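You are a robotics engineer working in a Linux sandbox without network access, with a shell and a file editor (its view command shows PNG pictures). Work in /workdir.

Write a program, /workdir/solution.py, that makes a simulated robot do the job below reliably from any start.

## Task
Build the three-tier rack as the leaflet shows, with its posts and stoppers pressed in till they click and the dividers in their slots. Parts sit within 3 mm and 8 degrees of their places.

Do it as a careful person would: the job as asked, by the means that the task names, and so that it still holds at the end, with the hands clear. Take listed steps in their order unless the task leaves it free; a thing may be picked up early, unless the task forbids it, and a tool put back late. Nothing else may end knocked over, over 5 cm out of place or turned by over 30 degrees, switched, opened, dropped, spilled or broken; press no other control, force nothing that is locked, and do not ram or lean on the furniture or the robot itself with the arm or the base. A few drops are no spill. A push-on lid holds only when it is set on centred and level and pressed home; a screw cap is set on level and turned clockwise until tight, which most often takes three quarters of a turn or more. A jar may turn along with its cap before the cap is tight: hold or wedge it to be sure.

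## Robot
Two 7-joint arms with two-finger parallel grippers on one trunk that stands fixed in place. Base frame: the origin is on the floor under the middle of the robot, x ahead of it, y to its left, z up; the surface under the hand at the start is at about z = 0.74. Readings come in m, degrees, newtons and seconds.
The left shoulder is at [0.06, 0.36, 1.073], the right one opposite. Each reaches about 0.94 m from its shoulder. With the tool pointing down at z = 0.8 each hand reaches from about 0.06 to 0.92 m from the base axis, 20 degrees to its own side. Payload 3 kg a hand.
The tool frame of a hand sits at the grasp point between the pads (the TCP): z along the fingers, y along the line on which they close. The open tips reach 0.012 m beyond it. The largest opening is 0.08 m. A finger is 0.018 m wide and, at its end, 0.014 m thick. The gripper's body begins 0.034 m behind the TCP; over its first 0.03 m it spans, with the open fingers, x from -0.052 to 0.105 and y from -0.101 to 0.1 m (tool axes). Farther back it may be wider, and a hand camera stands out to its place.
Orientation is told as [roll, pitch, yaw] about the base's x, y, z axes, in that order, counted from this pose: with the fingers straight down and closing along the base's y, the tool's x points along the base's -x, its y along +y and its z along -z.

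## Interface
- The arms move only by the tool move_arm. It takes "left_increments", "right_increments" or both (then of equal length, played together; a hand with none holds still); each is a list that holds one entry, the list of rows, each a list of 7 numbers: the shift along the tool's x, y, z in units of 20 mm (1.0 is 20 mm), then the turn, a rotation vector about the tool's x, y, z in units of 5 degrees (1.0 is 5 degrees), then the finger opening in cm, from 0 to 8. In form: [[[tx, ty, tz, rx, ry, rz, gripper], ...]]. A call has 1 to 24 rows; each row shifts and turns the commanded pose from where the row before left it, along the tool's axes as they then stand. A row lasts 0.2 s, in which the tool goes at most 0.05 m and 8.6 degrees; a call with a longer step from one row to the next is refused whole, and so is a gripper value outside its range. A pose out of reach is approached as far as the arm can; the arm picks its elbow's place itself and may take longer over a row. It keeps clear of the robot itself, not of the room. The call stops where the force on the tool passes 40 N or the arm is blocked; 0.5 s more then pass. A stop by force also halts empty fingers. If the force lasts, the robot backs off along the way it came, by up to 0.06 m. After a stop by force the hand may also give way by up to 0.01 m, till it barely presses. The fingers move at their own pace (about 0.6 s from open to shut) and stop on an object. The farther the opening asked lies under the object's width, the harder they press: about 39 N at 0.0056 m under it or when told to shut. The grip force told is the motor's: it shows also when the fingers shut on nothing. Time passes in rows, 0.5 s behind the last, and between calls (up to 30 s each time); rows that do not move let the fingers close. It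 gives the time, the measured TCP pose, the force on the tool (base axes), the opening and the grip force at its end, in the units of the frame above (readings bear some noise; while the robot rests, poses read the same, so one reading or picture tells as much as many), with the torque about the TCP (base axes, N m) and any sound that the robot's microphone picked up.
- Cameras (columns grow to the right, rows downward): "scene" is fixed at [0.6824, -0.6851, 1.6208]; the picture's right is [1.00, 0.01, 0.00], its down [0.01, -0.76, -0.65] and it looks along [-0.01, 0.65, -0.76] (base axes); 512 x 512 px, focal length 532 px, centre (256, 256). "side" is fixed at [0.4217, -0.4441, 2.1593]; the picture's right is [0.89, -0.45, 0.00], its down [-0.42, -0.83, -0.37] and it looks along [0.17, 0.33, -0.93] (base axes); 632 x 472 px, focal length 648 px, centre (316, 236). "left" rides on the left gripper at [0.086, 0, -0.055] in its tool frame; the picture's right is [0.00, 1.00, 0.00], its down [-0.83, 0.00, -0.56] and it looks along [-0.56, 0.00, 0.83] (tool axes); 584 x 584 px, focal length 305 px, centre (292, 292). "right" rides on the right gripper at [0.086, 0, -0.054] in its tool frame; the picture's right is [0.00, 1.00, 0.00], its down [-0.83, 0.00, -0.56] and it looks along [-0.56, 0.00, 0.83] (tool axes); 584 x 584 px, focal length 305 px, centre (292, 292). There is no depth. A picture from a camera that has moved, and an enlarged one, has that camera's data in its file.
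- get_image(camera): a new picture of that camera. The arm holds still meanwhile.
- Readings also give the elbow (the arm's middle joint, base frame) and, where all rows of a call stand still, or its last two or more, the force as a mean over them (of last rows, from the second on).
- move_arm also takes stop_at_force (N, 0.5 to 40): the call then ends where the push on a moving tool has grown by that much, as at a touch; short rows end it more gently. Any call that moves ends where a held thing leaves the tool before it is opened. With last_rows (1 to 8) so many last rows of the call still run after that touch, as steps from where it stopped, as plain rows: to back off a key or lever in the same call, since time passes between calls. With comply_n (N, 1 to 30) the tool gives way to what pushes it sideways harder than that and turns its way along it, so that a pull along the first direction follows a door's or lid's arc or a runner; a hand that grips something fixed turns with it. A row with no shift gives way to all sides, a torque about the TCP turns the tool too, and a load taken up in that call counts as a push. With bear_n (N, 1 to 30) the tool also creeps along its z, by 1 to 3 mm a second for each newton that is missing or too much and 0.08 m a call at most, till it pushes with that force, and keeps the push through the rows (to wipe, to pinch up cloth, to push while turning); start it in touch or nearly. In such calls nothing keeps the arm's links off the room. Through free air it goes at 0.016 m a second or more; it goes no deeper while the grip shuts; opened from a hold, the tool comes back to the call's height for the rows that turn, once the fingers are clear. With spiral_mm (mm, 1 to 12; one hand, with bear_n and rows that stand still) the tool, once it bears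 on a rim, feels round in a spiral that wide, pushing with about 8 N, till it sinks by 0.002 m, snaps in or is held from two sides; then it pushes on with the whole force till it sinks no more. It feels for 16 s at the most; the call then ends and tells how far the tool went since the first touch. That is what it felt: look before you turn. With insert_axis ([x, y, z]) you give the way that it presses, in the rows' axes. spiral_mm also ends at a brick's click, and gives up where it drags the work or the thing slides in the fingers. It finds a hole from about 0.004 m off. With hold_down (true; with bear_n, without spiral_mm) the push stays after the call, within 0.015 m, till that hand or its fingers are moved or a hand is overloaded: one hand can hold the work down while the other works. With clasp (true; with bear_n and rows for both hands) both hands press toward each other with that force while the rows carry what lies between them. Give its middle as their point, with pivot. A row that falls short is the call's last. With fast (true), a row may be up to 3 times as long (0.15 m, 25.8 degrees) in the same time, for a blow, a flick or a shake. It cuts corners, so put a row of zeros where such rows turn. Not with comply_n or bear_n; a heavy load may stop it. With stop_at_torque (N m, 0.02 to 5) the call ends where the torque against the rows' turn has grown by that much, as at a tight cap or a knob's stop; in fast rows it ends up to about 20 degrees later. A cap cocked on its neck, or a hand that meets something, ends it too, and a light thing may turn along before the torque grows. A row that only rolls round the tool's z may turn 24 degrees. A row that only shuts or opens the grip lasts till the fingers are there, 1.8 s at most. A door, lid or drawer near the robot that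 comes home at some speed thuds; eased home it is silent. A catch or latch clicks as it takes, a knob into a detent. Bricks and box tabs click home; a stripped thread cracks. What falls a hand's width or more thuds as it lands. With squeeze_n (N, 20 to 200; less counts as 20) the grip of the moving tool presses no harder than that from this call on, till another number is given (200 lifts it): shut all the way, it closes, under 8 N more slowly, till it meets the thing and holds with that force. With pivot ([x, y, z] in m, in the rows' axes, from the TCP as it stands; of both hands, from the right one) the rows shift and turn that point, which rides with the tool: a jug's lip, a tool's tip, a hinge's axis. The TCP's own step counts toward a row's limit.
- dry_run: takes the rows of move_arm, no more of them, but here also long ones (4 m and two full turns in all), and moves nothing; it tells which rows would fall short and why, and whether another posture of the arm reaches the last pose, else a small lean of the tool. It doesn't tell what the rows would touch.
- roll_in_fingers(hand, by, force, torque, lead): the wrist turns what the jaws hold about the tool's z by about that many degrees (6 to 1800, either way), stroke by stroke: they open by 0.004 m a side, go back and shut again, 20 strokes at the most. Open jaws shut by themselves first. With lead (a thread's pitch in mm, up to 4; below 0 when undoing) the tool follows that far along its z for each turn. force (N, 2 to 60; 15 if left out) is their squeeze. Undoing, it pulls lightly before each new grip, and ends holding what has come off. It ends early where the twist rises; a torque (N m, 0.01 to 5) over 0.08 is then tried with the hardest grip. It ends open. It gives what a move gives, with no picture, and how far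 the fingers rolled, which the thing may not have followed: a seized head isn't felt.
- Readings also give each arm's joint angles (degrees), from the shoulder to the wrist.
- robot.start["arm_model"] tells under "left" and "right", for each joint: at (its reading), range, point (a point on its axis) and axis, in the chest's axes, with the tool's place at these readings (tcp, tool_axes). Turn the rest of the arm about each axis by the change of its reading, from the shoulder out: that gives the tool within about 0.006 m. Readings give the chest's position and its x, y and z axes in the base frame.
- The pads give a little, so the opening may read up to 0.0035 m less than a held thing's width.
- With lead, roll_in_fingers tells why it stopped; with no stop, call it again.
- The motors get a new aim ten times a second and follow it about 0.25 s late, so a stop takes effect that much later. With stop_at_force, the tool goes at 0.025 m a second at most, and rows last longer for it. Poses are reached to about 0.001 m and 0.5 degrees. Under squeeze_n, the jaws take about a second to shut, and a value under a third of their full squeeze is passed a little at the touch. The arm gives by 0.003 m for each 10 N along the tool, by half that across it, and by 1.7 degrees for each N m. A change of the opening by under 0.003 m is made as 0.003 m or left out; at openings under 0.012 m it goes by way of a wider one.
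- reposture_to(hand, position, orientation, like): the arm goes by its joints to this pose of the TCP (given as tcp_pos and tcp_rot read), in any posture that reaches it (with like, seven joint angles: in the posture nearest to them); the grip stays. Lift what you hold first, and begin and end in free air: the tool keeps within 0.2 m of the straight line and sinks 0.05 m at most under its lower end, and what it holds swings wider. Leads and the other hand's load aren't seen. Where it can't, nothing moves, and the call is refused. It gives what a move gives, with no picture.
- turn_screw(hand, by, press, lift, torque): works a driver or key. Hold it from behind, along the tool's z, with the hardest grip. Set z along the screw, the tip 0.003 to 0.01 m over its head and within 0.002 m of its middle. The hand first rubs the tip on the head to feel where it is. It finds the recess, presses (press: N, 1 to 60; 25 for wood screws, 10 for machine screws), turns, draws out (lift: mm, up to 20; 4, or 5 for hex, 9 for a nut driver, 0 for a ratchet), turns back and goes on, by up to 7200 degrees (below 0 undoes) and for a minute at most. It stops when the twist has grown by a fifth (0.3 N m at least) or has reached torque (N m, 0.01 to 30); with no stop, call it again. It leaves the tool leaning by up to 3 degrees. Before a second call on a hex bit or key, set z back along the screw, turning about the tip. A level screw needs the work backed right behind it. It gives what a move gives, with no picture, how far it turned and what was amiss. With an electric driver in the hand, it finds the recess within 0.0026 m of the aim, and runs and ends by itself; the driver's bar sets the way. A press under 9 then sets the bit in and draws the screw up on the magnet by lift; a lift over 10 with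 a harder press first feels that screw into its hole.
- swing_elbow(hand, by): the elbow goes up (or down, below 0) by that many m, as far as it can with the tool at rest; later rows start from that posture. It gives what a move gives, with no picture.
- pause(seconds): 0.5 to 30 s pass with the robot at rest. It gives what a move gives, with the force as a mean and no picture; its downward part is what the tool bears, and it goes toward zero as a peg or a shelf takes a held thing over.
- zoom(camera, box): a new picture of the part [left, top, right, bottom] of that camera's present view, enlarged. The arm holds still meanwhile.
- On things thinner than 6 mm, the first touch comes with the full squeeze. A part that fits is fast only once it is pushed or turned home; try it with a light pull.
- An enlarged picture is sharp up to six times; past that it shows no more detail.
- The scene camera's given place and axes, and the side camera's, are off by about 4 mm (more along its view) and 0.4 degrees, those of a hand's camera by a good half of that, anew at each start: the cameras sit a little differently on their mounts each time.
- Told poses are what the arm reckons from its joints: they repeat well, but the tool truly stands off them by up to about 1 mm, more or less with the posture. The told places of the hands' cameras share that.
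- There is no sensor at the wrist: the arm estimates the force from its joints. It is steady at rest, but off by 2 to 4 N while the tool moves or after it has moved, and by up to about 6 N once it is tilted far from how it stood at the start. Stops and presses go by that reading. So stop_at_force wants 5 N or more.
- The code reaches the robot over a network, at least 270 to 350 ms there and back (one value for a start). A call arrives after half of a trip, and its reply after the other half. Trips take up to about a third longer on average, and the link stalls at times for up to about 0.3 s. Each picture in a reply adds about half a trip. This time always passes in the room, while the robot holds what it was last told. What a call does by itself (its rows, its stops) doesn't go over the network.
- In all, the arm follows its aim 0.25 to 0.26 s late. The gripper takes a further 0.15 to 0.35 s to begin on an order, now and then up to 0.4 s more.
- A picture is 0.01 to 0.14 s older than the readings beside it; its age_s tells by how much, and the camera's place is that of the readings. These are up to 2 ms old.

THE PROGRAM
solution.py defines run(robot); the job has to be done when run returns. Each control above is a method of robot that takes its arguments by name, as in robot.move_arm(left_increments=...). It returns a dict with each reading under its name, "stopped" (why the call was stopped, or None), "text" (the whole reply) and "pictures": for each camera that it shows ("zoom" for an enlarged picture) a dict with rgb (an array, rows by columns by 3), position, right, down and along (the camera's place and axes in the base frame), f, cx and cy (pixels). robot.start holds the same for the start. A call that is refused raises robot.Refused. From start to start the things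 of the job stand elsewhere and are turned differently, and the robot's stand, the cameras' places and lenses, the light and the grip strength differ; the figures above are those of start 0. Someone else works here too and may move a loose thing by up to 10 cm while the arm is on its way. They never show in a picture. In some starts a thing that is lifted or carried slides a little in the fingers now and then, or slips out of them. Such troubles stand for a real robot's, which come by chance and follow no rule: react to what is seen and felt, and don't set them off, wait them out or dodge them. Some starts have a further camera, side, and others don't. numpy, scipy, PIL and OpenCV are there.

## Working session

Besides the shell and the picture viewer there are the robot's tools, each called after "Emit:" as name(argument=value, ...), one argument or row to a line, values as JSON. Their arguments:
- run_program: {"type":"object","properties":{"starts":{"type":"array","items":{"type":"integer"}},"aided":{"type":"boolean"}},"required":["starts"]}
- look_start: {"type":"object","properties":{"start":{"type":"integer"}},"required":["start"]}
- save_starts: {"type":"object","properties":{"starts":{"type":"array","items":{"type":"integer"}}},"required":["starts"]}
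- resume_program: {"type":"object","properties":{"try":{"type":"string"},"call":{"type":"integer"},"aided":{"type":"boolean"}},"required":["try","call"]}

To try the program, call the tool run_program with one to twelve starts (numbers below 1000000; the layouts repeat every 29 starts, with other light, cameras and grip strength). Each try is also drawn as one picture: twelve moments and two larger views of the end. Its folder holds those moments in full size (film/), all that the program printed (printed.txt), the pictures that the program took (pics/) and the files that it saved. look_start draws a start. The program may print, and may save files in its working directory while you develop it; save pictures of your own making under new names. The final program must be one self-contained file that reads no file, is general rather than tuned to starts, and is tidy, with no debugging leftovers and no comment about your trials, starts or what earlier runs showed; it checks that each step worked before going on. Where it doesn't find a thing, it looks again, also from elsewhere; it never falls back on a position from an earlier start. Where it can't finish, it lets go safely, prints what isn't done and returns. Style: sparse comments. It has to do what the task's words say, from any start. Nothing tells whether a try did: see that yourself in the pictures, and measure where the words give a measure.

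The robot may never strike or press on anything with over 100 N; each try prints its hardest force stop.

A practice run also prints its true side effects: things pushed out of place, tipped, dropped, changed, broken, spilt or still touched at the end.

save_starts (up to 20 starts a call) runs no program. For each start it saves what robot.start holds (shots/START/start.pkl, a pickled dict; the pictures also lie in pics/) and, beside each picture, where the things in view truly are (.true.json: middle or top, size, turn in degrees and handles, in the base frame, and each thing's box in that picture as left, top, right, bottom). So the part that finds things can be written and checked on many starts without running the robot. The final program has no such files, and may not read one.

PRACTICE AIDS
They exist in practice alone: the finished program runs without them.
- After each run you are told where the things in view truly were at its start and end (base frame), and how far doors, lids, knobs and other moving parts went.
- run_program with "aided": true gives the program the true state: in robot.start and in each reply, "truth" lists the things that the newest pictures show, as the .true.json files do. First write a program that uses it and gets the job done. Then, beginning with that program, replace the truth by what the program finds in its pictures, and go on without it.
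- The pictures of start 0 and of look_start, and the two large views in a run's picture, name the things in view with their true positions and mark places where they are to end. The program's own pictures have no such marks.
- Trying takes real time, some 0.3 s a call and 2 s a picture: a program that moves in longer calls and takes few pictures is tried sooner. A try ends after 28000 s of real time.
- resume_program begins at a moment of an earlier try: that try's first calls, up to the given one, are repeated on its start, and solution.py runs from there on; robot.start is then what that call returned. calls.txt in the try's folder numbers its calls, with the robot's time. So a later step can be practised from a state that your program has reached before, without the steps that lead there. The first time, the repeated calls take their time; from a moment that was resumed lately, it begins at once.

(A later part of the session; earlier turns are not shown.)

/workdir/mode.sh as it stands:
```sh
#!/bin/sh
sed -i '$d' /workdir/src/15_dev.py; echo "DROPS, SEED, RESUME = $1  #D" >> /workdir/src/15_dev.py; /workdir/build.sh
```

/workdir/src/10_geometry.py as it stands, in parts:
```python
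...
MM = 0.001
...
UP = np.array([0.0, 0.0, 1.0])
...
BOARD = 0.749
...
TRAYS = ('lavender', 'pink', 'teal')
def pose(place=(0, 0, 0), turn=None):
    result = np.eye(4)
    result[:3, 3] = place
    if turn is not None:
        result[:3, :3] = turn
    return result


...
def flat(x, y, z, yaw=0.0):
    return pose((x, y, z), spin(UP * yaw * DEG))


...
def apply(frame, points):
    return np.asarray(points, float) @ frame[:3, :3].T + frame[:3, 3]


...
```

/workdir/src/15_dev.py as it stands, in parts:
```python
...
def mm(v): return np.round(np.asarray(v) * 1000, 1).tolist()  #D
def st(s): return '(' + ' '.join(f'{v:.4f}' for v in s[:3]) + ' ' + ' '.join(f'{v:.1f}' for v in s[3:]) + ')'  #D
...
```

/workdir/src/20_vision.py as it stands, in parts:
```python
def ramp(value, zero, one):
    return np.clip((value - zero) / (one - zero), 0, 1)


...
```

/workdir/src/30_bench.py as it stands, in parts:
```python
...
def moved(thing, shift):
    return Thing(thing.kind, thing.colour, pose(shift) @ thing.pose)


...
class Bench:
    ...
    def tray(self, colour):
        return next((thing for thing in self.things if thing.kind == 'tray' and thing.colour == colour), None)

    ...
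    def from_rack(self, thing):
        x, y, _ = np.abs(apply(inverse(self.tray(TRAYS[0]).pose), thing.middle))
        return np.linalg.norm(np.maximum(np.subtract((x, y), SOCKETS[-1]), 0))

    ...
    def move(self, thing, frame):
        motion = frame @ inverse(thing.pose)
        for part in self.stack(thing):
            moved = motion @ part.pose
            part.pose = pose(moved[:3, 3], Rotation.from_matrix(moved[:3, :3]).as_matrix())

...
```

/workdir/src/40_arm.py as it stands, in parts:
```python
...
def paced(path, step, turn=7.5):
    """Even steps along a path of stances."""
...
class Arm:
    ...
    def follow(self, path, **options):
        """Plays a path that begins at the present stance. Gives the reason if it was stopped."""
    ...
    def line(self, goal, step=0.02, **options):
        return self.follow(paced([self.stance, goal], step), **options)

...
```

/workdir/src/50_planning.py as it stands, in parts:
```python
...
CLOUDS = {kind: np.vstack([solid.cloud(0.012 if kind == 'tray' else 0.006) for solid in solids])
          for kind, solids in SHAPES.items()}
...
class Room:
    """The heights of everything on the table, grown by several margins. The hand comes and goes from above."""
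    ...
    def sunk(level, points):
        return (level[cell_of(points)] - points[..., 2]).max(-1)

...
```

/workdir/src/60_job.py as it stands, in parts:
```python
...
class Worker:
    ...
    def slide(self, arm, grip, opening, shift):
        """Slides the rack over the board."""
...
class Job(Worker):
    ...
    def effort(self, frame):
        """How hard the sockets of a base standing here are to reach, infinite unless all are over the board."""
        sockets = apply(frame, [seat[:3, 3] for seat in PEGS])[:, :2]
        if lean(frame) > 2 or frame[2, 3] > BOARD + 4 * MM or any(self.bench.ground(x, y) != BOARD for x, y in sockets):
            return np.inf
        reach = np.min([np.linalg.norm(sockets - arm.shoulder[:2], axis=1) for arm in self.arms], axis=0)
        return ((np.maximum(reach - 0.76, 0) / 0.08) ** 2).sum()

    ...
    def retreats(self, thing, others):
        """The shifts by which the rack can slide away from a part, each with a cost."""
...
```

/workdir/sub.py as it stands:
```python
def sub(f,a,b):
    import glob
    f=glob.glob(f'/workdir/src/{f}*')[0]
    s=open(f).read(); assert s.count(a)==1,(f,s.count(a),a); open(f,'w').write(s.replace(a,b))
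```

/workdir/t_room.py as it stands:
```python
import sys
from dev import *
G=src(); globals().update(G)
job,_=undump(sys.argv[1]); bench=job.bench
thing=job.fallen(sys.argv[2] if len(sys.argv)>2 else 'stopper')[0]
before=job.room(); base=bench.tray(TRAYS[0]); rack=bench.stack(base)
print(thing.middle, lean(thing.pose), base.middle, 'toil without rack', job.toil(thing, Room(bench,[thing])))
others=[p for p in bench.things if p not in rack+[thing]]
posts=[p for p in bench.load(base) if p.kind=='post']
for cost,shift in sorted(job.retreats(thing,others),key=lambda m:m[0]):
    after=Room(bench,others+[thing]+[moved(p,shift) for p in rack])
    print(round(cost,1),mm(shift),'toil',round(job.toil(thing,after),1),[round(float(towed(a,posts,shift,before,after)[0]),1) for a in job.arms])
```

```bash
cd /workdir && cat > /tmp/e.py <<'EOF'
from sub import sub
sub('60', '''        """The shifts by which the rack can slide away from a part, each with a cost."""
        bench, lane = self.bench, Room(self.bench, others)
        base, gap = bench.tray(TRAYS[0]), bench.from_rack(thing)
        outline = apply(base.pose, CLOUDS['tray']) * (1, 1, 0) + UP * BOARD
        for bearing in (*range(0, 360, 15), 85, 275):
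            least = gap
            for length in np.arange(0.01, 0.2, 0.015):
                shift = length * (bench.kit.pose @ flat(0, 0, 0, bearing))[:3, 0]
                later = bench.from_rack(moved(thing, -shift))
                least = min(least, later)
                if not least or later > 0.13 or lane.sunk(lane.tight, outline + shift) > MM:
                    break
                if later > gap + 0.02:
                    crowd = sum(ramp(bench.from_rack(moved(part, -shift)), 0.08, 0.04) for part in others)
                    yield self.effort(pose(shift) @ base.pose) + 12 * length + 100 * (gap - least) + crowd, shift
''', '''        """How the rack can slide away from a part, the best first: a cost, a corner on the way and the whole shift."""
        bench, lane, found = self.bench, Room(self.bench, others), {}
        base, gap, axes = bench.tray(TRAYS[0]), bench.from_rack(thing), (0, 90, 180, 270)
        outline = apply(base.pose, CLOUDS['tray']) * (1, 1, 0) + UP * BOARD

        def strokes(start, nearest, bearings):
            for bearing in bearings:
                least = nearest
                for length in np.arange(0.01, 0.2, 0.015):
                    end = start + length * (bench.kit.pose @ flat(0, 0, 0, bearing))[:3, 0]
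                    later = bench.from_rack(moved(thing, -end))
                    least = min(least, later)
                    if not least or later > 0.13 or lane.sunk(lane.tight, outline + end) > MM:
                        break
                    yield end, least

        for corner, close in [(np.zeros(3), gap), *strokes(np.zeros(3), gap, axes)]:
            for shift, closest in strokes(corner, close, axes if corner.any() else (*range(0, 360, 15), 85, 275)):
                if bench.from_rack(moved(thing, -shift)) > gap + 0.02:
                    cost = (self.effort(pose(shift) @ base.pose) + 100 * (gap - closest) + corner.any()
                            + 12 * (np.linalg.norm(corner) + np.linalg.norm(shift - corner))
                            + sum(ramp(bench.from_rack(moved(part, -shift)), 0.08, 0.04) for part in others))
                    key = tuple(np.rint(shift / 0.01))
                    if cost < found.get(key, [np.inf])[0]:
                        found[key] = cost, corner, shift
        return sorted(found.values(), key=lambda retreat: retreat[0])
''')
sub('60', '''        for cost, shift in sorted(self.retreats(thing, others), key=lambda move: move[0]):''', '''        for cost, corner, shift in self.retreats(thing, others):''')
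sub('60', '''best, limit = (arm, grip, opening, shift), cost''', '''best, limit = (arm, grip, opening, corner, shift), cost''')
sub('60', '''st(best[1]), mm(best[3])))  #D''', '''st(best[1]), mm(best[3]), mm(best[4])))  #D''')
sub('60', '''    def slide(self, arm, grip, opening, shift):''', '''    def slide(self, arm, grip, opening, *shifts):''')
sub('60', '''                arm.line(start + np.pad(shift, (0, 3)), 0.004, stop_at_force=15)''', '''                arm.follow(paced(start + np.pad(shifts, ((1, 0), (0, 3))), 0.004), stop_at_force=15)''')
EOF
PYTHONPATH=. python3 /tmp/e.py; sed -i 's/^for cost,shift in sorted(job.retreats(thing,others),key=lambda m:m\[0\]):/for cost,corner,shift in job.retreats(thing,others):/; s/print(round(cost,1),mm(shift)/print(round(cost,1),mm(corner),mm(shift)/' t_room.py; time python3 t_room.py runs/042_start223/trouble1237.pkl 2>&1 | head -50
```

```text
[0.8496 0.1392 0.7593] 178.63771014041444 [0.7629 0.0209 0.7692] toil without rack 0.9859549527598248
9.4 [85.0, 1.8, 0.0] [85.8, -38.2, 0.0] toil 7.1 [1.7, 1.7]
9.7 [85.0, 1.8, 0.0] [86.1, -53.2, 0.0] toil 6.8 [1.8, 1.7]
10.0 [85.0, 1.8, 0.0] [86.5, -68.2, 0.0] toil 2.9 [1.8, 1.7]
10.3 [85.0, 1.8, 0.0] [86.8, -83.2, 0.0] toil 1.7 [1.9, 1.7]
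10.7 [85.0, 1.8, 0.0] [87.1, -98.2, 0.0] toil 1.0 [1.9, 1.7]
11.0 [100.0, 2.1, 0.0] [100.8, -37.9, 0.0] toil 7.1 [1.9, 2.0]
11.3 [100.0, 2.1, 0.0] [101.1, -52.9, 0.0] toil 6.8 [1.9, 1.9]
11.6 [100.0, 2.1, 0.0] [101.5, -67.9, 0.0] toil 2.6 [1.9, 1.9]
12.0 [100.0, 2.1, 0.0] [101.8, -82.9, 0.0] toil 2.0 [1.9, 1.9]
12.4 [100.0, 2.1, 0.0] [102.1, -97.9, 0.0] toil 1.0 [2.0, 1.9]
real	0m1.462s
user	0m1.676s
sys	0m0.087s
```

```bash
cd /workdir && grep -E ' 11(0|1)[0-9]\.' runs/042_start223/calls.txt; ./mode.sh "{}, 0, '/workdir/runs/042_start223'"
```

```text
536 1104.0 s move_arm
537 1105.5 s move_arm
538 1107.1 s move_arm
2478 solution.py
```

Emit:
resume_program(
  try="042_start223",
  call=538,
)

```text
start 223: the program ran to its end; ended at 1807 s after 277 calls; force stops 3, the hardest at 49 N; side effects: none; picture: runs/043_start223/film.png
truly, at the start (base frame, m): lavender rack tray middle [0.803, 0.065, 0.769], turned -89.0 degrees; pink rack tray middle [0.898, 0.376, 0.769], turned 178.0 degrees; teal rack tray middle [0.854, -0.199, 0.769], turned -89.0 degrees; yellow divider middle [0.689, -0.127, 0.769], turned -89.0 degrees; yellow divider middle [0.691, -0.179, 0.769], turned -89.0 degrees; yellow divider middle [0.692, -0.231, 0.769], turned -89.0 degrees; yellow divider middle [0.693, -0.283, 0.769], turned -89.0 degrees; white rack post middle [0.641, 0.417, 0.796], turned -179.0 degrees; white rack post middle [0.642, 0.365, 0.796], turned -179.0 degrees; white rack post middle [0.643, 0.313, 0.796], turned -179.0 degrees; white rack post middle [0.644, 0.261, 0.796], turned -179.0 degrees; white rack post middle [0.696, 0.418, 0.796], turned -179.0 degrees; white rack post middle [0.697, 0.366, 0.796], turned -179.0 degrees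; white rack post middle [0.698, 0.314, 0.796], turned -179.0 degrees; white rack post middle [0.699, 0.262, 0.796], turned -179.0 degrees; white corner stopper middle [0.649, 0.215, 0.76], turned -105.0 degrees
truly, at the end (base frame, m): lavender rack tray middle [0.764, 0.043, 0.769], turned -98.0 degrees; pink rack tray middle [0.963, 0.367, 0.767], turned 173.0 degrees; teal rack tray middle [0.774, 0.034, 0.849], turned -92.0 degrees; yellow divider middle [0.759, 0.012, 0.773], turned -99.0 degrees; yellow divider middle [0.769, 0.074, 0.773], turned -99.0 degrees; yellow divider middle [0.781, 0.035, 0.836], turned 172.0 degrees; yellow divider middle [0.783, 0.093, 0.833], turned -8.0 degrees; white rack post middle [0.681, -0.044, 0.821], turned 172.0 degrees; white rack post middle [0.723, 0.201, 0.758], turned -70.0 degrees; white rack post middle [0.902, 0.086, 0.758], turned -117.0 degrees; white rack post middle [0.818, -0.065, 0.821], turned 159.0 degrees; white rack post middle [0.847, 0.131, 0.821], turned -160.0 degrees; white rack post middle [1.109, -0.19, 0.749], turned -93.0 degrees; white rack post middle [0.784, -0.118, 0.758], turned 14.0 degrees; white rack post middle [0.71, 0.153, 0.822], turned 162.0 degrees; white corner stopper middle [0.824, 0.417, 0.76], turned -20.0 degrees
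Trying again, as the left arm falls short.
Trying again, as the left arm was stopped: stopped in row 7 (left hand): the force on the tool passed its limit at 49 N (the readings are from after the stop); the commanded pose is now the measured one.
Trying again, as the fingers met something on the way to the white stopper.
Trying again, as the fingers met something on the way to the white stopper.
Trying again, as the teal tray is not where it was.
Trying again, as the teal tray is not where it was.
Trying again, as the teal tray is not where it was.
Trying again, as the teal tray is not where it was.
Trying again, as the teal tray is not where it was.
The rack is not finished, as the teal tray is not where it was. Still missing: a stopper on the teal tray.
```

```bash
cd /workdir; grep -v -E 'stray|picture' runs/043_start223/log.txt | cut -c1-230 | head -90
```

```text
resumed /workdir/runs/042_start223/job1107.pkl 1109.3
give room white stopper (np.float64(12.6), 'right', np.float64(1.6), '(0.6970 -0.0780 0.8206 -90.0 0.0 75.0)', [85.0, 1.8, 0.0], [87.1, -98.2, 0.0])
      t1116 r (0.6978 -0.1144 1.0469 -77.2 -0.1 35.9) err [-0.2, 1.2, 0.3] [-0.2, -0.1, 0.1] F [-2.7, 1.2, -4.3] w 0.0398 q [19, 26, -8, 90, 42, 71, 72]   stops so far: 2, the hardest at 42 N
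      t1118 r (0.6974 -0.1365 0.9802 -90.2 0.1 74.9) err [0.4, -0.5, 0.0] [-0.2, 0.1, -0.1] F [-0.2, 2.2, -5.6] w 0.0398 q [5, 32, -2, 101, 82, 77, 48]   stops so far: 2, the hardest at 42 N
      t1120 r (0.6971 -0.1359 0.8358 -90.0 0.0 75.2) err [0.1, 0.1, -0.4] [0.0, 0.0, 0.2] F [0.3, 1.8, -6.1] w 0.0398 q [4, 49, 0, 95, 84, 76, 37]   stops so far: 2, the hardest at 42 N
      t1121 r (0.6970 -0.1170 0.8307 -90.0 0.0 75.2) err [0.0, -0.4, -0.3] [0.0, 0.0, 0.2] F [-0.6, 1.7, -4.0] w 0.0398 q [5, 50, 1, 94, 85, 74, 37]   stops so far: 2, the hardest at 42 N
      t1124 r (0.6964 -0.0772 0.8208 -90.0 0.0 74.7) err [-0.6, 0.8, 0.2] [0.0, 0.0, -0.3] F [-0.1, 2.4, -3.1] w 0.04 q [9, 52, 2, 92, 88, 71, 38] {'stop_at_force': 10}  stops so far: 2, the hardest at 42 N
      t1125 r (0.6963 -0.0770 0.8210 -90.0 0.0 74.7) err [-0.5, 0.7, 0.3] [0.0, 0.0, -0.2] F [0.3, 3.5, -3.5] w 0.0 q [9, 52, 2, 92, 88, 71, 38]   stops so far: 2, the hardest at 42 N
      t1127 r (0.6963 -0.0771 0.8210 -90.0 0.0 74.7) err [-0.3, 0.4, 0.2] [0.0, 0.0, -0.1] F [0.2, 3.4, -3.5] w 0.04 q [9, 52, 2, 92, 88, 71, 38]   stops so far: 2, the hardest at 42 N
      t1129 r (0.6972 -0.1356 0.8365 -90.0 0.0 74.7) err [0.7, -0.4, -0.1] [0.0, 0.0, -0.1] F [-0.1, 4.6, -3.9] w 0.04 q [4, 49, 0, 95, 84, 75, 38]   stops so far: 2, the hardest at 42 N
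      t1135 l (0.6996 0.0203 1.1112 0.2 0.1 -14.7) err [0.1, -1.1, -35.6] [0.2, 0.1, 0.3] F [1.4, -0.3, 0.5] w 0.0801 q [68, 33, -51, 84, 21, 62, 17]   stops so far: 2, the hardest at 42 N
      t1136 l (0.6993 0.0201 1.1118 0.3 0.3 -14.5) err [-0.3, -0.2, 0.6] [0.0, 0.2, 0.2] F [1.3, -0.9, 0.1] w 0.0801 q [53, 26, -29, 84, 6, 60, 25] elbow  stops so far: 2, the hardest at 42 N
      t1138 l (0.7002 0.0208 1.1111 0.4 0.1 -14.5) err [0.6, 0.5, -0.1] [0.2, 0.0, 0.2] F [0.1, -2.1, -0.7] w 0.0801 q [32, 24, -3, 84, -7, 60, 32] elbow  stops so far: 2, the hardest at 42 N
TROUBLE the left arm falls short 
give room white stopper (np.float64(12.6), 'right', np.float64(1.6), '(0.6969 -0.0779 0.8206 -90.0 0.0 75.0)', [85.0, 1.8, 0.0], [87.1, -98.2, 0.0])
      t1140 r (0.6969 -0.1355 0.8362 -90.0 0.1 75.2) err [0.0, 0.3, 0.0] [0.0, 0.1, 0.2] F [-1.3, 3.2, -4.8] w 0.04 q [4, 49, 0, 95, 84, 76, 37]   stops so far: 2, the hardest at 42 N
      t1142 r (0.6973 -0.1168 0.8307 -89.9 0.0 75.3) err [0.4, -0.3, -0.3] [0.1, 0.0, 0.3] F [0.1, 1.9, -2.2] w 0.04 q [5, 50, 1, 94, 85, 74, 37]   stops so far: 2, the hardest at 42 N
      t1144 r (0.6970 -0.0774 0.8194 -90.0 0.0 75.2) err [0.1, 0.5, -1.2] [0.0, 0.0, 0.2] F [0.7, 3.1, -3.7] w 0.04 q [8, 52, 3, 92, 87, 71, 37] {'stop_at_force': 10}  stops so far: 2, the hardest at 42 N
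      t1146 r (0.6968 -0.0776 0.8207 -90.0 0.0 74.9) err [-0.1, 0.1, 0.5] [-0.0, -0.0, -0.2] F [0.8, 3.4, -3.1] w 0.0 q [8, 52, 3, 92, 87, 71, 38]   stops so far: 2, the hardest at 42 N
      t1147 r (0.6967 -0.0776 0.8206 -90.0 0.0 74.9) err [-0.2, 0.1, 0.2] [-0.0, -0.0, -0.1] F [0.7, 3.3, -3.1] w 0.04 q [8, 52, 3, 92, 87, 71, 38]   stops so far: 2, the hardest at 42 N
      t1149 r (0.6972 -0.1359 0.8359 -90.0 0.0 74.9) err [0.4, -0.3, -0.1] [-0.0, -0.0, -0.1] F [1.1, 2.7, -4.3] w 0.04 q [5, 49, -1, 95, 85, 76, 37]   stops so far: 2, the hardest at 42 N
      t1151 l (0.6992 0.0215 1.1473 -0.2 0.1 -14.9) err [-0.2, 0.1, 0.5] [-0.2, 0.1, 0.1] F [0.8, -0.2, -0.8] w 0.0801 q [32, 23, -3, 80, -7, 64, 31]   stops so far: 2, the hardest at 42 N
      t1155 l (0.7035 0.0644 1.1578 -89.9 0.2 -0.1) err [0.4, 0.2, 0.6] [0.1, 0.2, -0.1] F [-0.5, -0.8, -0.8] w 0.0801 q [18, 31, 11, 63, -5, 87, -63]   stops so far: 2, the hardest at 42 N
      t1160 l (0.6953 0.0117 1.1445 -170.0 0.0 24.8) err [-0.0, -0.3, -0.6] [0.0, 0.0, -0.2] F [0.6, 0.1, -1.4] w 0.0801 q [17, 21, 19, 87, -28, 58, -125]   stops so far: 2, the hardest at 42 N
      t1161 l (0.6955 0.0121 1.1445 -169.9 0.0 24.8) err [0.2, 0.2, -0.4] [0.1, 0.0, -0.1] F [1.0, -1.3, -1.0] w 0.0801 q [30, 20, 2, 87, -21, 56, -129] elbow  stops so far: 2, the hardest at 42 N
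   rack moved [0.0, 0.0, 0.0, 0.0, 0.0, 0.0]
search [0.8494 0.1396] {'tray': 0, 'post': 0, 'divider': 0, 'stopper': 1}
      t1168 l (0.7748 0.1240 1.0527 -20.2 0.2 -5.4) err [0.3, 0.8, 0.2] [0.2, 0.2, -0.0] F [1.2, -1.2, -0.1] w 0.0801 q [30, 38, -17, 70, 11, 69, -7]   stops so far: 2, the hardest at 42 N
      t1170 l (0.7854 0.1383 1.0406 0.1 -0.1 -15.1) err [0.1, -0.0, 0.6] [0.1, -0.1, -0.1] F [0.9, 0.0, -1.3] w 0.0801 q [35, 34, -22, 82, 10, 52, 13]   stops so far: 2, the hardest at 42 N
      t1172 l (0.7849 0.1379 1.0403 0.1 0.2 -15.1) err [-0.4, -0.4, 0.1] [0.0, 0.2, -0.1] F [1.0, 0.6, -0.6] w 0.0801 q [18, 32, 0, 82, -6, 52, 21] elbow  stops so far: 2, the hardest at 42 N
      t1177 l (0.7900 0.1692 1.0131 -90.1 0.2 -0.3) err [-0.0, 0.0, 0.2] [-0.1, 0.2, -0.3] F [0.8, -0.9, -0.2] w 0.0801 q [5, 43, 15, 64, -11, 74, -71]   stops so far: 2, the hardest at 42 N
      t1178 l (0.7903 0.1689 1.0129 -90.1 0.1 0.1) err [0.3, -0.3, -0.1] [-0.1, 0.0, 0.2] F [1.2, 0.0, 0.1] w 0.0801 q [14, 43, 1, 64, -1, 73, -75] elbow  stops so far: 2, the hardest at 42 N
      t1183 l (0.7805 0.1292 1.0402 -170.2 -0.1 25.2) err [-0.7, 0.2, 0.2] [-0.2, -0.1, 0.2] F [-0.1, 0.3, -1.6] w 0.0801 q [12, 29, 9, 90, -25, 42, -135]   stops so far: 2, the hardest at 42 N
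   rack moved [0.0, 0.0, 0.0, 0.0, 0.0, 0.0]
   found white stopper [0.8375 0.1763 0.7603] lean 89
STEP stopper teal [ 0.8348 -0.0747  0.9851]
relay stopper 432 [3.4, 3.5, 3.8, 3.9, 4.0, 4.2, 4.2, 4.3] 12.9
pick white stopper at [0.8375 0.1763 0.7603] left cost 12.91 (0.8375 0.1763 0.7657 120.1 0.0 45.0)
      t1213 l (0.7893 0.1593 1.0511 -18.6 -0.1 0.3) err [-0.3, -0.1, 0.1] [0.1, -0.1, 0.3] F [2.0, 0.4, 0.3] w 0.0801 q [19, 44, -7, 57, 5, 80, -5]   stops so far: 2, the hardest at 42 N
      t1219 l (0.8360 0.1758 1.0400 115.8 0.1 41.9) err [-0.7, 0.2, -0.3] [-0.0, 0.1, -0.1] F [1.4, 0.0, -2.4] w 0.0801 q [16, 38, -11, 77, 54, 52, 95]   stops so far: 2, the hardest at 42 N
      t1220 l (0.8369 0.1767 1.0401 120.4 -0.1 44.8) err [-0.6, 0.4, -0.2] [0.2, -0.1, -0.2] F [1.4, 1.4, -2.6] w 0.0801 q [16, 36, -10, 81, 58, 47, 94]   stops so far: 2, the hardest at 42 N
      t1222 l (0.8412 0.1757 0.8797 119.8 1.0 46.7) err [3.7, -0.6, 69.0] [-0.3, 1.0, 1.7] F [0.2, 1.5, 1.6] w 0.0801 q [12, 51, -4, 78, 70, 41, 79]  stopped in row 7 (left hand): the force on the tool passed its limit at 49 N (th
TROUBLE the left arm was stopped: stopped in row 7 (left hand): the force on the tool passed its limit at 49 N (the readings are from after the stop); the commanded pose is now the measured one 
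      t1224 l (0.8414 0.1752 0.9192 119.9 0.5 46.5) err [0.2, -0.5, -0.5] [0.1, -0.5, -0.2] F [2.7, 0.6, -1.0] w 0.0801 q [13, 47, -5, 80, 67, 41, 82]   stops so far: 3, the hardest at 49 N
      t1225 r (0.6971 -0.1356 0.8371 -90.0 0.0 74.9) err [0.2, 0.1, 0.3] [-0.0, -0.0, -0.0] F [-0.9, 2.7, -2.7] w 0.04 q [5, 49, -1, 95, 85, 76, 38]   stops so far: 3, the hardest at 49 N
STEP stopper teal [ 0.8348 -0.0747  0.9851]
relay stopper 432 [3.4, 3.5, 3.8, 3.9, 4.0, 4.2, 4.2, 4.3] 12.9
pick white stopper at [0.8375 0.1763 0.7603] left cost 12.91 (0.8375 0.1763 0.7657 120.1 0.0 45.0)
      t1247 l (0.8370 0.1761 1.0415 120.2 -0.5 45.1) err [-0.5, -0.2, -0.1] [0.1, -0.5, 0.1] F [2.6, 0.8, -1.4] w 0.0801 q [16, 36, -9, 81, 58, 47, 94]   stops so far: 3, the hardest at 49 N
      t1249 l (0.8378 0.1767 0.8101 120.4 -0.1 44.8) err [0.3, 0.4, -0.6] [0.3, -0.1, -0.2] F [1.5, 0.7, 0.1] w 0.0801 q [12, 58, -2, 75, 71, 36, 75]   stops so far: 3, the hardest at 49 N
   confirm white stopper 0.83 moved [-0.1, -0.1, -0.1] lean 90 turn -0.1
   grip (0.8374 0.1762 0.7656 120.0 0.0 45.0) 0.035 cost 12.91
      t1252 l (0.8377 0.1762 0.8072 120.4 -0.1 44.8) err [0.1, -0.3, -0.3] [0.2, -0.1, -0.1] F [1.6, 1.0, 0.5] w 0.0348 q [12, 58, -2, 75, 71, 36, 75]   stops so far: 3, the hardest at 49 N
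      t1253 l (0.8376 0.1762 0.8082 119.8 -0.1 44.8) err [0.2, -0.0, 0.6] [-0.2, -0.1, -0.2] F [1.3, 1.2, 1.0] w 0.0348 q [12, 58, -2, 75, 71, 36, 75]   stops so far: 3, the hardest at 49 N
      t1254 l (0.8370 0.1757 0.7985 119.9 -0.1 44.8) err [-0.4, -0.5, -0.1] [-0.1, -0.1, -0.2] F [2.5, 0.8, 0.1] w 0.0348 q [11, 59, -2, 74, 71, 36, 74]   stops so far: 3, the hardest at 49 N
      t1256 l (0.8374 0.1767 0.7660 120.1 0.1 45.0) err [-0.0, 0.5, 0.4] [0.0, 0.1, 0.0] F [2.8, 1.7, -0.1] w 0.0348 q [11, 63, -1, 71, 72, 35, 73] {'stop_at_force': 10}  stops so far: 3, the hardest at 49 N
      t1258 l (0.8374 0.1769 0.7660 120.0 0.2 45.0) err [-0.0, 0.5, 0.3] [-0.0, 0.2, 0.0] F [2.6, 1.6, -0.6] w 0.022 q [11, 63, -1, 71, 72, 35, 73]   stops so far: 3, the hardest at 49 N
      t1259 l (0.8373 0.1768 0.7958 120.0 0.1 44.9) err [-0.1, 0.2, -0.0] [-0.1, 0.0, -0.1] F [1.6, 2.0, -1.8] w 0.0229 q [11, 59, -1, 74, 71, 36, 74]   stops so far: 3, the hardest at 49 N
   aim (0.7625 0.3555 0.7669 100.0 0.0 44.9) 10.0
      t1264 l (0.7616 0.3547 0.7908 100.0 0.0 44.8) err [-0.9, -0.8, -1.1] [0.0, 0.0, -0.1] F [2.6, 1.8, -1.8] w 0.022 q [-4, 52, -6, 85, 61, 60, 52]   stops so far: 3, the hardest at 49 N
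      t1265 l (0.7617 0.3548 0.7848 100.2 -0.1 44.9) err [-0.8, -0.7, -0.1] [0.2, -0.1, -0.0] F [2.2, 1.2, -1.5] w 0.022 q [-3, 53, -7, 85, 62, 60, 51]   stops so far: 3, the hardest at 49 N
      t1267 l (0.7627 0.3555 0.7751 100.1 -0.2 44.8) err [0.2, 0.0, 11.2] [0.1, -0.2, -0.1] F [2.8, 1.8, -1.0] w 0.022 q [-3, 54, -7, 84, 63, 60, 51] {'stop_at_force': 7} stopped in row 6 (left hand): the force on the tool changed
      t1268 l (0.7614 0.3553 0.7754 100.1 -0.2 44.8) err [-1.3, -0.2, 0.3] [0.0, 0.0, 0.0] F [1.8, 1.3, -1.6] w 0.0352 q [-3, 54, -7, 84, 63, 60, 50]   stops so far: 3, the hardest at 49 N
      t1270 l (0.7616 0.3552 0.8099 100.2 -0.2 44.8) err [-0.6, -0.2, -0.3] [0.1, 0.0, -0.0] F [1.9, 1.1, -1.0] w 0.0352 q [-3, 50, -7, 86, 62, 61, 52]   stops so far: 3, the hardest at 49 N
      t1271 l (0.7625 0.3553 0.8165 100.2 -0.1 45.3) err [0.0, -0.2, -0.4] [0.2, -0.1, 0.4] F [1.3, 2.0, -0.8] w 0.0352 q [-3, 50, -7, 86, 62, 62, 53]   stops so far: 3, the hardest at 49 N
      t1273 l (0.7624 0.3554 0.8265 100.1 -0.2 44.9) err [-0.1, -0.1, -0.4] [0.1, -0.2, -0.0] F [1.7, 0.9, -2.8] w 0.0801 q [-3, 48, -8, 87, 61, 62, 53]   stops so far: 3, the hardest at 49 N
   confirm white stopper 0.89 moved [2.4, -0.2, -0.8] lean 91 turn -14.1
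pick white stopper at [0.765  0.3547 0.7602] left cost 4.24 (0.7645 0.3482 0.7656 -94.1 0.0 30.0)
      t1280 l (0.7634 0.3507 0.8162 -27.1 -0.1 -0.2) err [-0.4, 0.0, 0.0] [-0.2, -0.1, -0.2] F [1.9, 0.8, -0.8] w 0.0801 q [7, 46, -7, 89, 8, 46, -31]   stops so far: 3, the hardest at 49 N
      t1283 l (0.7641 0.3474 0.8105 -94.0 0.1 29.7) err [-0.4, -0.8, -0.1] [0.0, 0.1, -0.3] F [0.8, -0.2, -0.4] w 0.0801 q [16, 49, -11, 86, -28, 51, -67]   stops so far: 3, the hardest at 49 N
   confirm white stopper 0.84 moved [0.2, -0.6, 0.6] lean 78 turn 0.2
   grip (0.7647 0.3478 0.7672 -93.8 0.0 22.0) 0.036 cost 4.62
      t1286 l (0.7641 0.3476 0.8076 -93.9 0.0 29.6) err [-0.3, -0.3, 0.0] [0.2, -0.0, -0.3] F [0.9, -0.4, -1.8] w 0.0365 q [16, 50, -11, 86, -28, 51, -67]   stops so far: 3, the hardest at 49 N
      t1287 l (0.7642 0.3478 0.8091 -94.1 -0.1 22.0) err [-0.5, 0.0, -0.1] [-0.2, -0.1, 0.0] F [1.8, -0.9, -1.0] w 0.0365 q [11, 48, -7, 87, -23, 48, -72]   stops so far: 3, the hardest at 49 N
      t1288 l (0.7646 0.3484 0.8009 -94.1 -0.1 22.0) err [-0.1, 0.6, 0.7] [-0.2, -0.1, 0.0] F [2.1, -0.1, 0.4] w 0.0365 q [11, 49, -7, 87, -23, 48, -72]   stops so far: 3, the hardest at 49 N
      t1290 l (0.7644 0.3478 0.7803 -94.1 -0.1 22.0) err [-0.3, 0.0, 13.1] [-0.2, -0.1, 0.0] F [0.0, -0.8, 0.0] w 0.0365 q [11, 52, -7, 86, -23, 46, -72] {'stop_at_force': 10} stopped in row 6 (left hand): the force on the tool ch
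TROUBLE the fingers met something on the way to the white stopper 
      t1292 l (0.7646 0.3480 0.8072 -94.1 -0.1 22.0) err [0.2, 0.2, -0.0] [0.0, 0.0, 0.0] F [1.8, 0.1, -2.4] w 0.0365 q [10, 48, -7, 87, -23, 48, -72]   stops so far: 3, the hardest at 49 N
      t1296 l (0.6436 0.3126 0.9803 0.3 -0.1 -15.2) err [0.4, -0.6, -0.2] [0.3, -0.1, -0.2] F [1.5, 0.3, -2.4] w 0.0796 q [14, 7, -9, 129, 0, 29, 6]   stops so far: 3, the hardest at 49 N
      t1301 l (0.7423 0.3515 0.9984 -89.8 0.0 0.2) err [0.2, 0.2, -0.2] [0.2, 0.0, 0.2] F [1.2, 0.3, -0.6] w 0.0796 q [-1, 27, 2, 91, -1, 61, -88]   stops so far: 3, the hardest at 49 N
      t1307 r (0.6544 -0.1835 1.0032 -3.3 0.1 -10.6) err [0.3, 0.0, 0.2] [-0.1, 0.1, 0.1] F [-0.2, 1.1, -0.6] w 0.0801 q [30, 12, -14, 117, -1, 42, 21]   stops so far: 3, the hardest at 49 N
      t1309 r (0.6519 -0.1855 0.9813 -0.1 -0.1 -15.0) err [-0.6, -0.2, 0.1] [-0.1, -0.1, -0.0] F [-0.9, -0.5, -1.1] w 0.0801 q [30, 12, -14, 122, -3, 32, 20]   stops so far: 3, the hardest at 49 N
      t1313 r (0.7543 -0.2234 0.9993 90.0 0.1 0.0) err [0.4, -0.1, -0.3] [0.0, 0.1, 0.0] F [-0.4, 0.3, -0.7] w 0.0801 q [12, 32, -1, 83, 1, 65, -79]   stops so far: 3, the hardest at 49 N
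      t1318 r (0.6469 0.0542 0.9807 0.1 -0.1 -14.9) err [-0.5, -0.4, -0.5] [0.1, -0.1, 0.1] F [-1.1, 0.3, -1.0] w 0.0801 q [47, 29, -12, 95, -4, 44, 40]   stops so far: 3, the hardest at 49 N
      t1323 r (0.7176 -0.0002 1.0398 90.0 -0.1 -0.2) err [-0.5, -0.0, 0.2] [-0.0, -0.1, -0.2] F [-0.7, -0.2, -1.0] w 0.0801 q [25, 41, 5, 63, -4, 76, -60]   stops so far: 3, the hardest at 49 N
   confirm lavender tray 0.31 moved [-1.9, 1.8, -0.2] lean 0 turn -9.8
   confirm white stopper 0.82 moved [0.1, 0.4, -0.6] lean 91 turn 0.2
      t1328 r (0.5996 -0.5696 1.1100 -0.1 0.0 0.2) err [-0.4, 0.4, 0.0] [-0.1, 0.0, 0.2] F [0.3, -0.6, -0.6] w 0.0801 q [-3, 4, -19, 108, 1, 68, -22]   stops so far: 3, the hardest at 49 N
      t1330 r (0.5993 -0.5703 1.1100 -0.1 -0.1 0.2) err [-0.6, -0.4, 0.0] [-0.1, -0.1, 0.1] F [-0.1, -0.7, -1.1] w 0.0801 q [-20, 4, -1, 108, 0, 68, -21] elbow  stops so far: 3, the hardest at 49 N
      t1334 l (0.6999 0.0207 1.1473 -0.1 -0.2 -14.8) err [0.5, -0.7, 0.5] [-0.1, -0.2, 0.2] F [1.5, 1.0, -1.8] w 0.0796 q [32, 23, -3, 80, -7, 64, 32]   stops so far: 3, the hardest at 49 N
```

View /workdir/runs/043_start223/film.png

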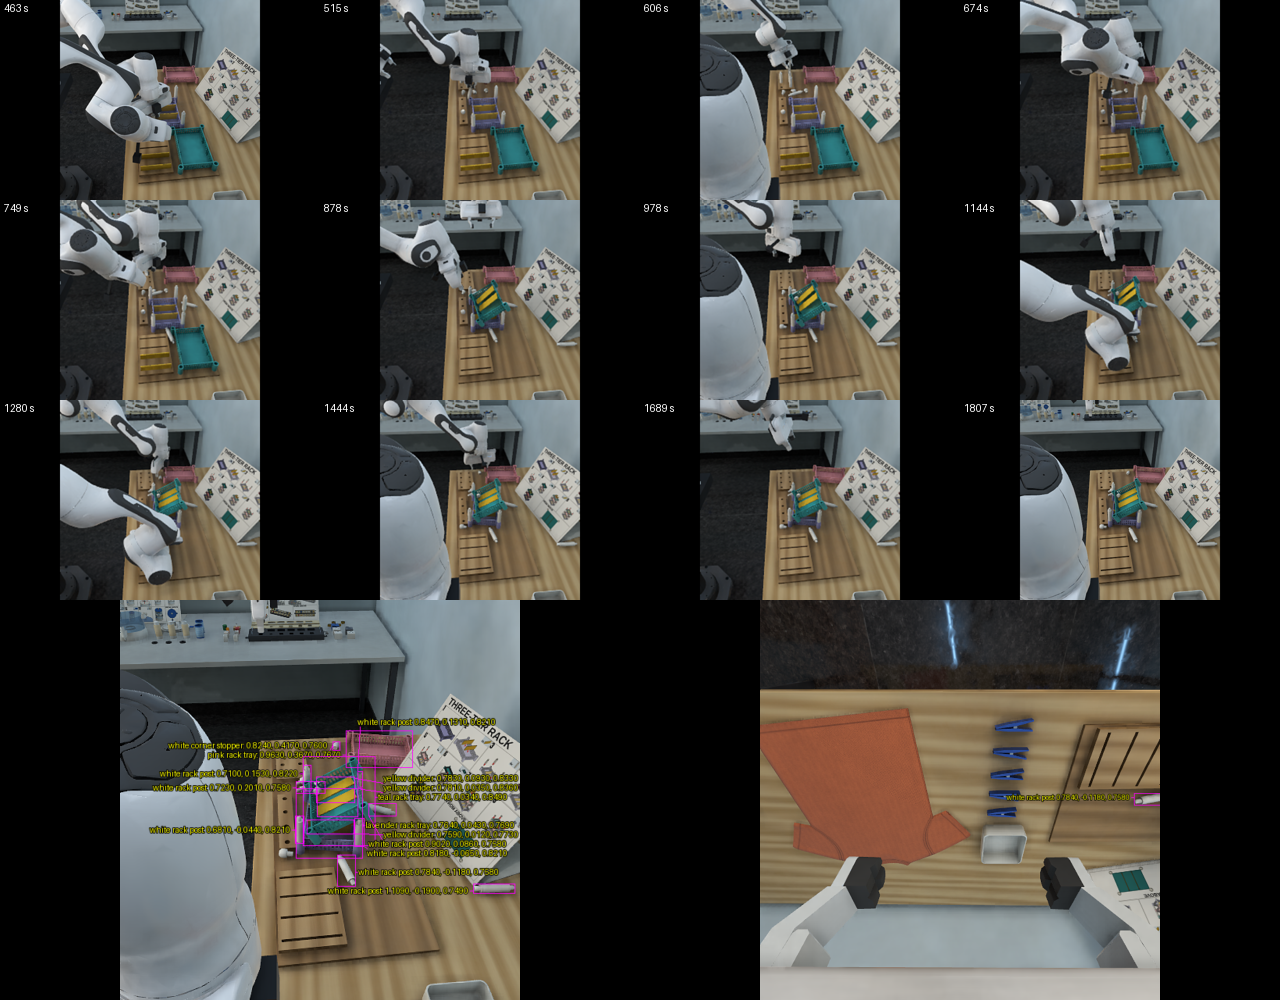

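```bash
cd /workdir && ./mode.sh "{}, 0, '/workdir/runs/041_start223'"; grep -A22 'give room white stopper (np' runs/041_start223/log.txt | grep -E 'give room|stop_at_force.: 15|rack moved' | cut -c1-220
```

```text
2478 solution.py
give room white stopper (np.float64(11.6), 'left', np.float64(1.6), '(0.6917 0.1188 0.8207 90.0 0.0 75.0)', [100.0, 2.1, 0.0])
      t1483 l (0.7830 0.1207 0.8206 89.6 -0.0 74.9) err [-1.2, 0.3, 0.2] [-0.3, -0.0, 0.0] F [0.5, 1.6, -2.6] w 0.0167 q [4, 65, 1, 67, 80, 76, 49] {'stop_at_force': 15}  
      t1484 l (0.7909 0.1207 0.8208 89.6 0.1 74.8) err [-1.0, 0.1, 0.4] [-0.3, 0.1, -0.1] F [1.1, 2.0, -1.4] w 0.0167 q [4, 67, 1, 64, 80, 76, 51] {'stop_at_force': 15}  
   rack moved [1.0, 2.3, -0.0, -0.0, 0.0, -0.3]
give room white stopper (np.float64(10.9), 'right', np.float64(1.8), '(0.7926 -0.0756 0.8207 -100.0 0.0 75.0)', [2.1, -100.0, 0.0])
      t1771 r (0.7933 -0.1662 0.8208 -99.9 0.2 75.1) err [-1.2, 1.6, 0.1] [0.1, 0.1, 0.1] F [0.4, 6.2, -0.4] w 0.0169 q [-6, 62, 12, 76, 79, 65, 46] {'stop_at_force': 15}  
      t1772 r (0.7938 -0.1733 0.8208 -99.8 0.2 75.1) err [-0.8, 2.2, 0.1] [0.2, 0.1, 0.1] F [0.2, 6.8, -0.2] w 0.0169 q [-6, 62, 12, 76, 79, 66, 46] {'stop_at_force': 15}  
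   rack moved [-1.2, 0.6, 0.0, -0.0, -0.0, -0.1]
```

Emit:
resume_program(
  try="041_start223",
  call=216,
)

```text
start 223: the program ran to its end; ended at 1211 s after 359 calls; force stops 0; side effects: none; picture: runs/044_start223/film.png
truly, at the start (base frame, m): lavender rack tray middle [0.803, 0.065, 0.769], turned -89.0 degrees; pink rack tray middle [0.898, 0.376, 0.769], turned 178.0 degrees; teal rack tray middle [0.854, -0.199, 0.769], turned -89.0 degrees; yellow divider middle [0.689, -0.127, 0.769], turned -89.0 degrees; yellow divider middle [0.691, -0.179, 0.769], turned -89.0 degrees; yellow divider middle [0.692, -0.231, 0.769], turned -89.0 degrees; yellow divider middle [0.693, -0.283, 0.769], turned -89.0 degrees; white rack post middle [0.641, 0.417, 0.796], turned -179.0 degrees; white rack post middle [0.642, 0.365, 0.796], turned -179.0 degrees; white rack post middle [0.643, 0.313, 0.796], turned -179.0 degrees; white rack post middle [0.644, 0.261, 0.796], turned -179.0 degrees; white rack post middle [0.696, 0.418, 0.796], turned -179.0 degrees; white rack post middle [0.697, 0.366, 0.796], turned -179.0 degrees; white rack post middle [0.698, 0.314, 0.796], turned -179.0 degrees; white rack post middle [0.699, 0.262, 0.796], turned -179.0 degrees; white corner stopper middle [0.649, 0.215, 0.76], turned -105.0 degrees
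truly, at the end (base frame, m): lavender rack tray middle [0.758, 0.006, 0.769], turned -84.0 degrees; pink rack tray middle [0.759, 0.006, 0.874], turned 96.0 degrees; teal rack tray middle [0.76, 0.005, 0.979], turned -84.0 degrees; yellow divider middle [0.762, -0.025, 0.773], turned -84.0 degrees; yellow divider middle [0.755, 0.037, 0.773], turned -84.0 degrees; yellow divider middle [0.763, -0.026, 0.983], turned -84.0 degrees; yellow divider middle [0.756, 0.035, 0.983], turned 96.0 degrees; white rack post middle [0.7, -0.1, 0.821], turned -174.0 degrees; white rack post middle [0.68, 0.097, 0.821], turned -170.0 degrees; white rack post middle [0.837, -0.085, 0.821], turned 174.0 degrees; white rack post middle [0.817, 0.112, 0.821], turned -145.0 degrees; white rack post middle [0.838, -0.086, 0.926], turned -158.0 degrees; white rack post middle [0.7, -0.1, 0.926], turned -166.0 degrees; white rack post middle [0.68, 0.097, 0.926], turned -170.0 degrees; white corner stopper middle [0.818, 0.111, 1.002], turned 117.0 degrees; white corner stopper middle [0.838, -0.086, 1.002], turned 133.0 degrees
Trying again, as the white post has slid down to its pin.
The rack is built.
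```

```bash
cd /workdir; grep -n -E 'inspect|STEP|rack moved' runs/044_start223/log.txt | sed -E 's/drift.*//' | cut -c1-200
```

```text
2:STEP post lavender [0.6916 0.1189 0.7752]
18:   inspect [('white post', 162, 0.84), ('lavender tray', 332, 0.92)] held [0.4, -0.2, -1.5, -0.1, -1.1, 0.8] tier [0.4, 0.5, -0.0, -0.0, 0.0, 0.1] 
28:STEP tray lavender [0.7617 0.0214 0.8542]
46:   inspect [('pink tray', 616, 0.9), ('lavender tray', 198, 0.79)] held [-0.5, -0.0, 0.8, 0.3, -0.2, 0.1] tier [-0.1, -1.0, 0.0, 0.0, 0.0, 0.0] 
74:STEP post pink [ 0.8333 -0.0767  0.8802]
95:   inspect [('white post', 197, 0.98), ('pink tray', 382, 0.98)] held [-0.7, -0.4, 0.6, 0.1, 0.2, -0.2] tier [-0.7, -0.3, 0.0, -0.0, -0.0, -0.1] 
104:STEP post pink [0.8301 0.1205 0.8802]
122:   inspect [('white post', 198, 0.86), ('pink tray', 346, 0.97)] held [-0.4, -0.0, -0.1, -0.1, 0.2, -0.0] tier [-0.3, 0.1, -0.0, -0.0, -0.0, 0.1] 
132:STEP post pink [ 0.6956 -0.0802  0.8802]
150:STEP post pink [ 0.6956 -0.0802  0.8802]
155:   inspect [('white post', 217, 0.34), ('pink tray', 566, 0.87)] held [0.6, 0.3, 5.1, -0.7, -0.9, 0.6] tier [-13.2, 4.4, -0.0, 0.0, -0.0, 5.1] 
157:   inspect [('white post', 169, 0.17), ('pink tray', 560, 0.87)] held [10.4, 0.5, -3.7, 2.7, -29.4, 0.6] tier [-14.6, 5.6, -0.0, -0.0, 0.0, 5.1] 
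158:   inspect [('white post', 232, 0.94), ('pink tray', 523, 0.98)] held [-1.7, 0.2, 5.2, -2.9, 25.2, 1.3] tier [-12.9, 4.5, -0.0, 0.0, -0.0, 5.1] 
160:   inspect [('white post', 233, 0.9), ('pink tray', 494, 0.88)] held [-0.8, -0.2, 0.6, 0.1, 0.4, 0.0] tier [-0.5, -0.0, -0.0, -0.0, -0.0, -0.0] 
173:STEP post pink [0.6794 0.0977 0.8803]
189:   inspect [('white post', 172, 0.94), ('pink tray', 374, 0.92)] held [-0.5, -0.3, -0.2, 0.2, -0.0, 0.6] tier [-0.2, -0.4, -0.0, -0.0, -0.0, 0.0] 
198:STEP tray pink [0.7589 0.0064 0.9592]
217:   inspect [('teal tray', 449, 0.97), ('pink tray', 255, 0.93)] held [0.3, 0.0, 0.2, 0.2, 0.3, -0.0] tier [-0.4, 0.0, 0.0, 0.0, -0.0, -0.2] 
226:STEP divider teal [ 0.7621 -0.0248  0.9632]
243:   inspect [('yellow divider', 270, 0.96), ('teal tray', 609, 0.99)] held [-0.8, 0.0, -0.2, -0.0, 0.6, -0.0] tier [0.1, 0.0, -0.0, -0.0, -0.0, 0.1] 
252:STEP divider teal [0.7556 0.037  0.9632]
274:   inspect [('yellow divider', 180, 0.56), ('teal tray', 702, 0.97)] held [-2.1, -0.0, 7.3, -0.0, 0.0, -0.0] tier [0.2, -0.2, 0.0, 0.0, -0.0, -0.1] 
277:   inspect [('yellow divider', 192, 0.54), ('teal tray', 699, 0.97)] held [-0.4, -0.0, 1.9, -0.0, -0.0, 0.0] tier [0.0, -0.1, -0.0, 0.0, -0.0, 0.1] 
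292:   inspect [('yellow divider', 195, 0.54), ('teal tray', 693, 0.99)] held [-0.5, -0.0, 0.8, 0.0, -0.0, -0.0] tier [-0.4, 0.5, -0.0, 0.0, -0.0, -0.1] 
307:   inspect [('yellow divider', 204, 1.0), ('teal tray', 698, 0.98)] held [-3.4, -0.0, 8.4, -0.0, 0.2, -0.0] tier [-0.2, -0.8, 0.0, 0.0, -0.0, -0.0] 
310:   inspect [('yellow divider', 205, 1.0), ('teal tray', 695, 0.98)] held [-0.0, -0.0, 0.2, -0.0, -0.1, 0.0] tier [0.1, -0.1, -0.0, 0.0, -0.0, 0.0] 
319:STEP stopper teal [ 0.8386 -0.0854  0.9852]
342:   inspect [('white stopper', 78, 0.83), ('teal tray', 364, 0.94)] held [0.4, -0.1, 0.4, 0.0, -0.9, 0.1] tier [0.1, 0.4, 0.0, 0.0, -0.0, -0.2] 
351:STEP stopper teal [ 0.8379 -0.0856  0.9852]
375:   inspect [('white stopper', 59, 1.0), ('teal tray', 508, 0.88)] held [-0.3, 0.2, 0.2, 0.5, -0.8, 0.7] tier [-0.2, 0.3, 0.0, 0.0, 0.0, 0.4] 
384:STEP stopper teal [ 0.8382 -0.0854  0.9852]
409:   inspect [('white stopper', 72, 0.93), ('teal tray', 355, 0.62)] held [-0.9, -0.2, 0.6, -0.3, 1.2, 0.7] tier [-0.0, -0.8, -0.0, 0.0, -0.0, 0.0] 
423:STEP stopper teal [ 0.8389 -0.0853  0.9852]
474:   inspect [('white stopper', 59, 0.98), ('teal tray', 149, 0.94)] held [0.1, 0.1, 1.1, 0.2, 0.5, 0.1] tier [-1.9, -0.5, -0.0, -0.0, -0.0, -0.3] 
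```

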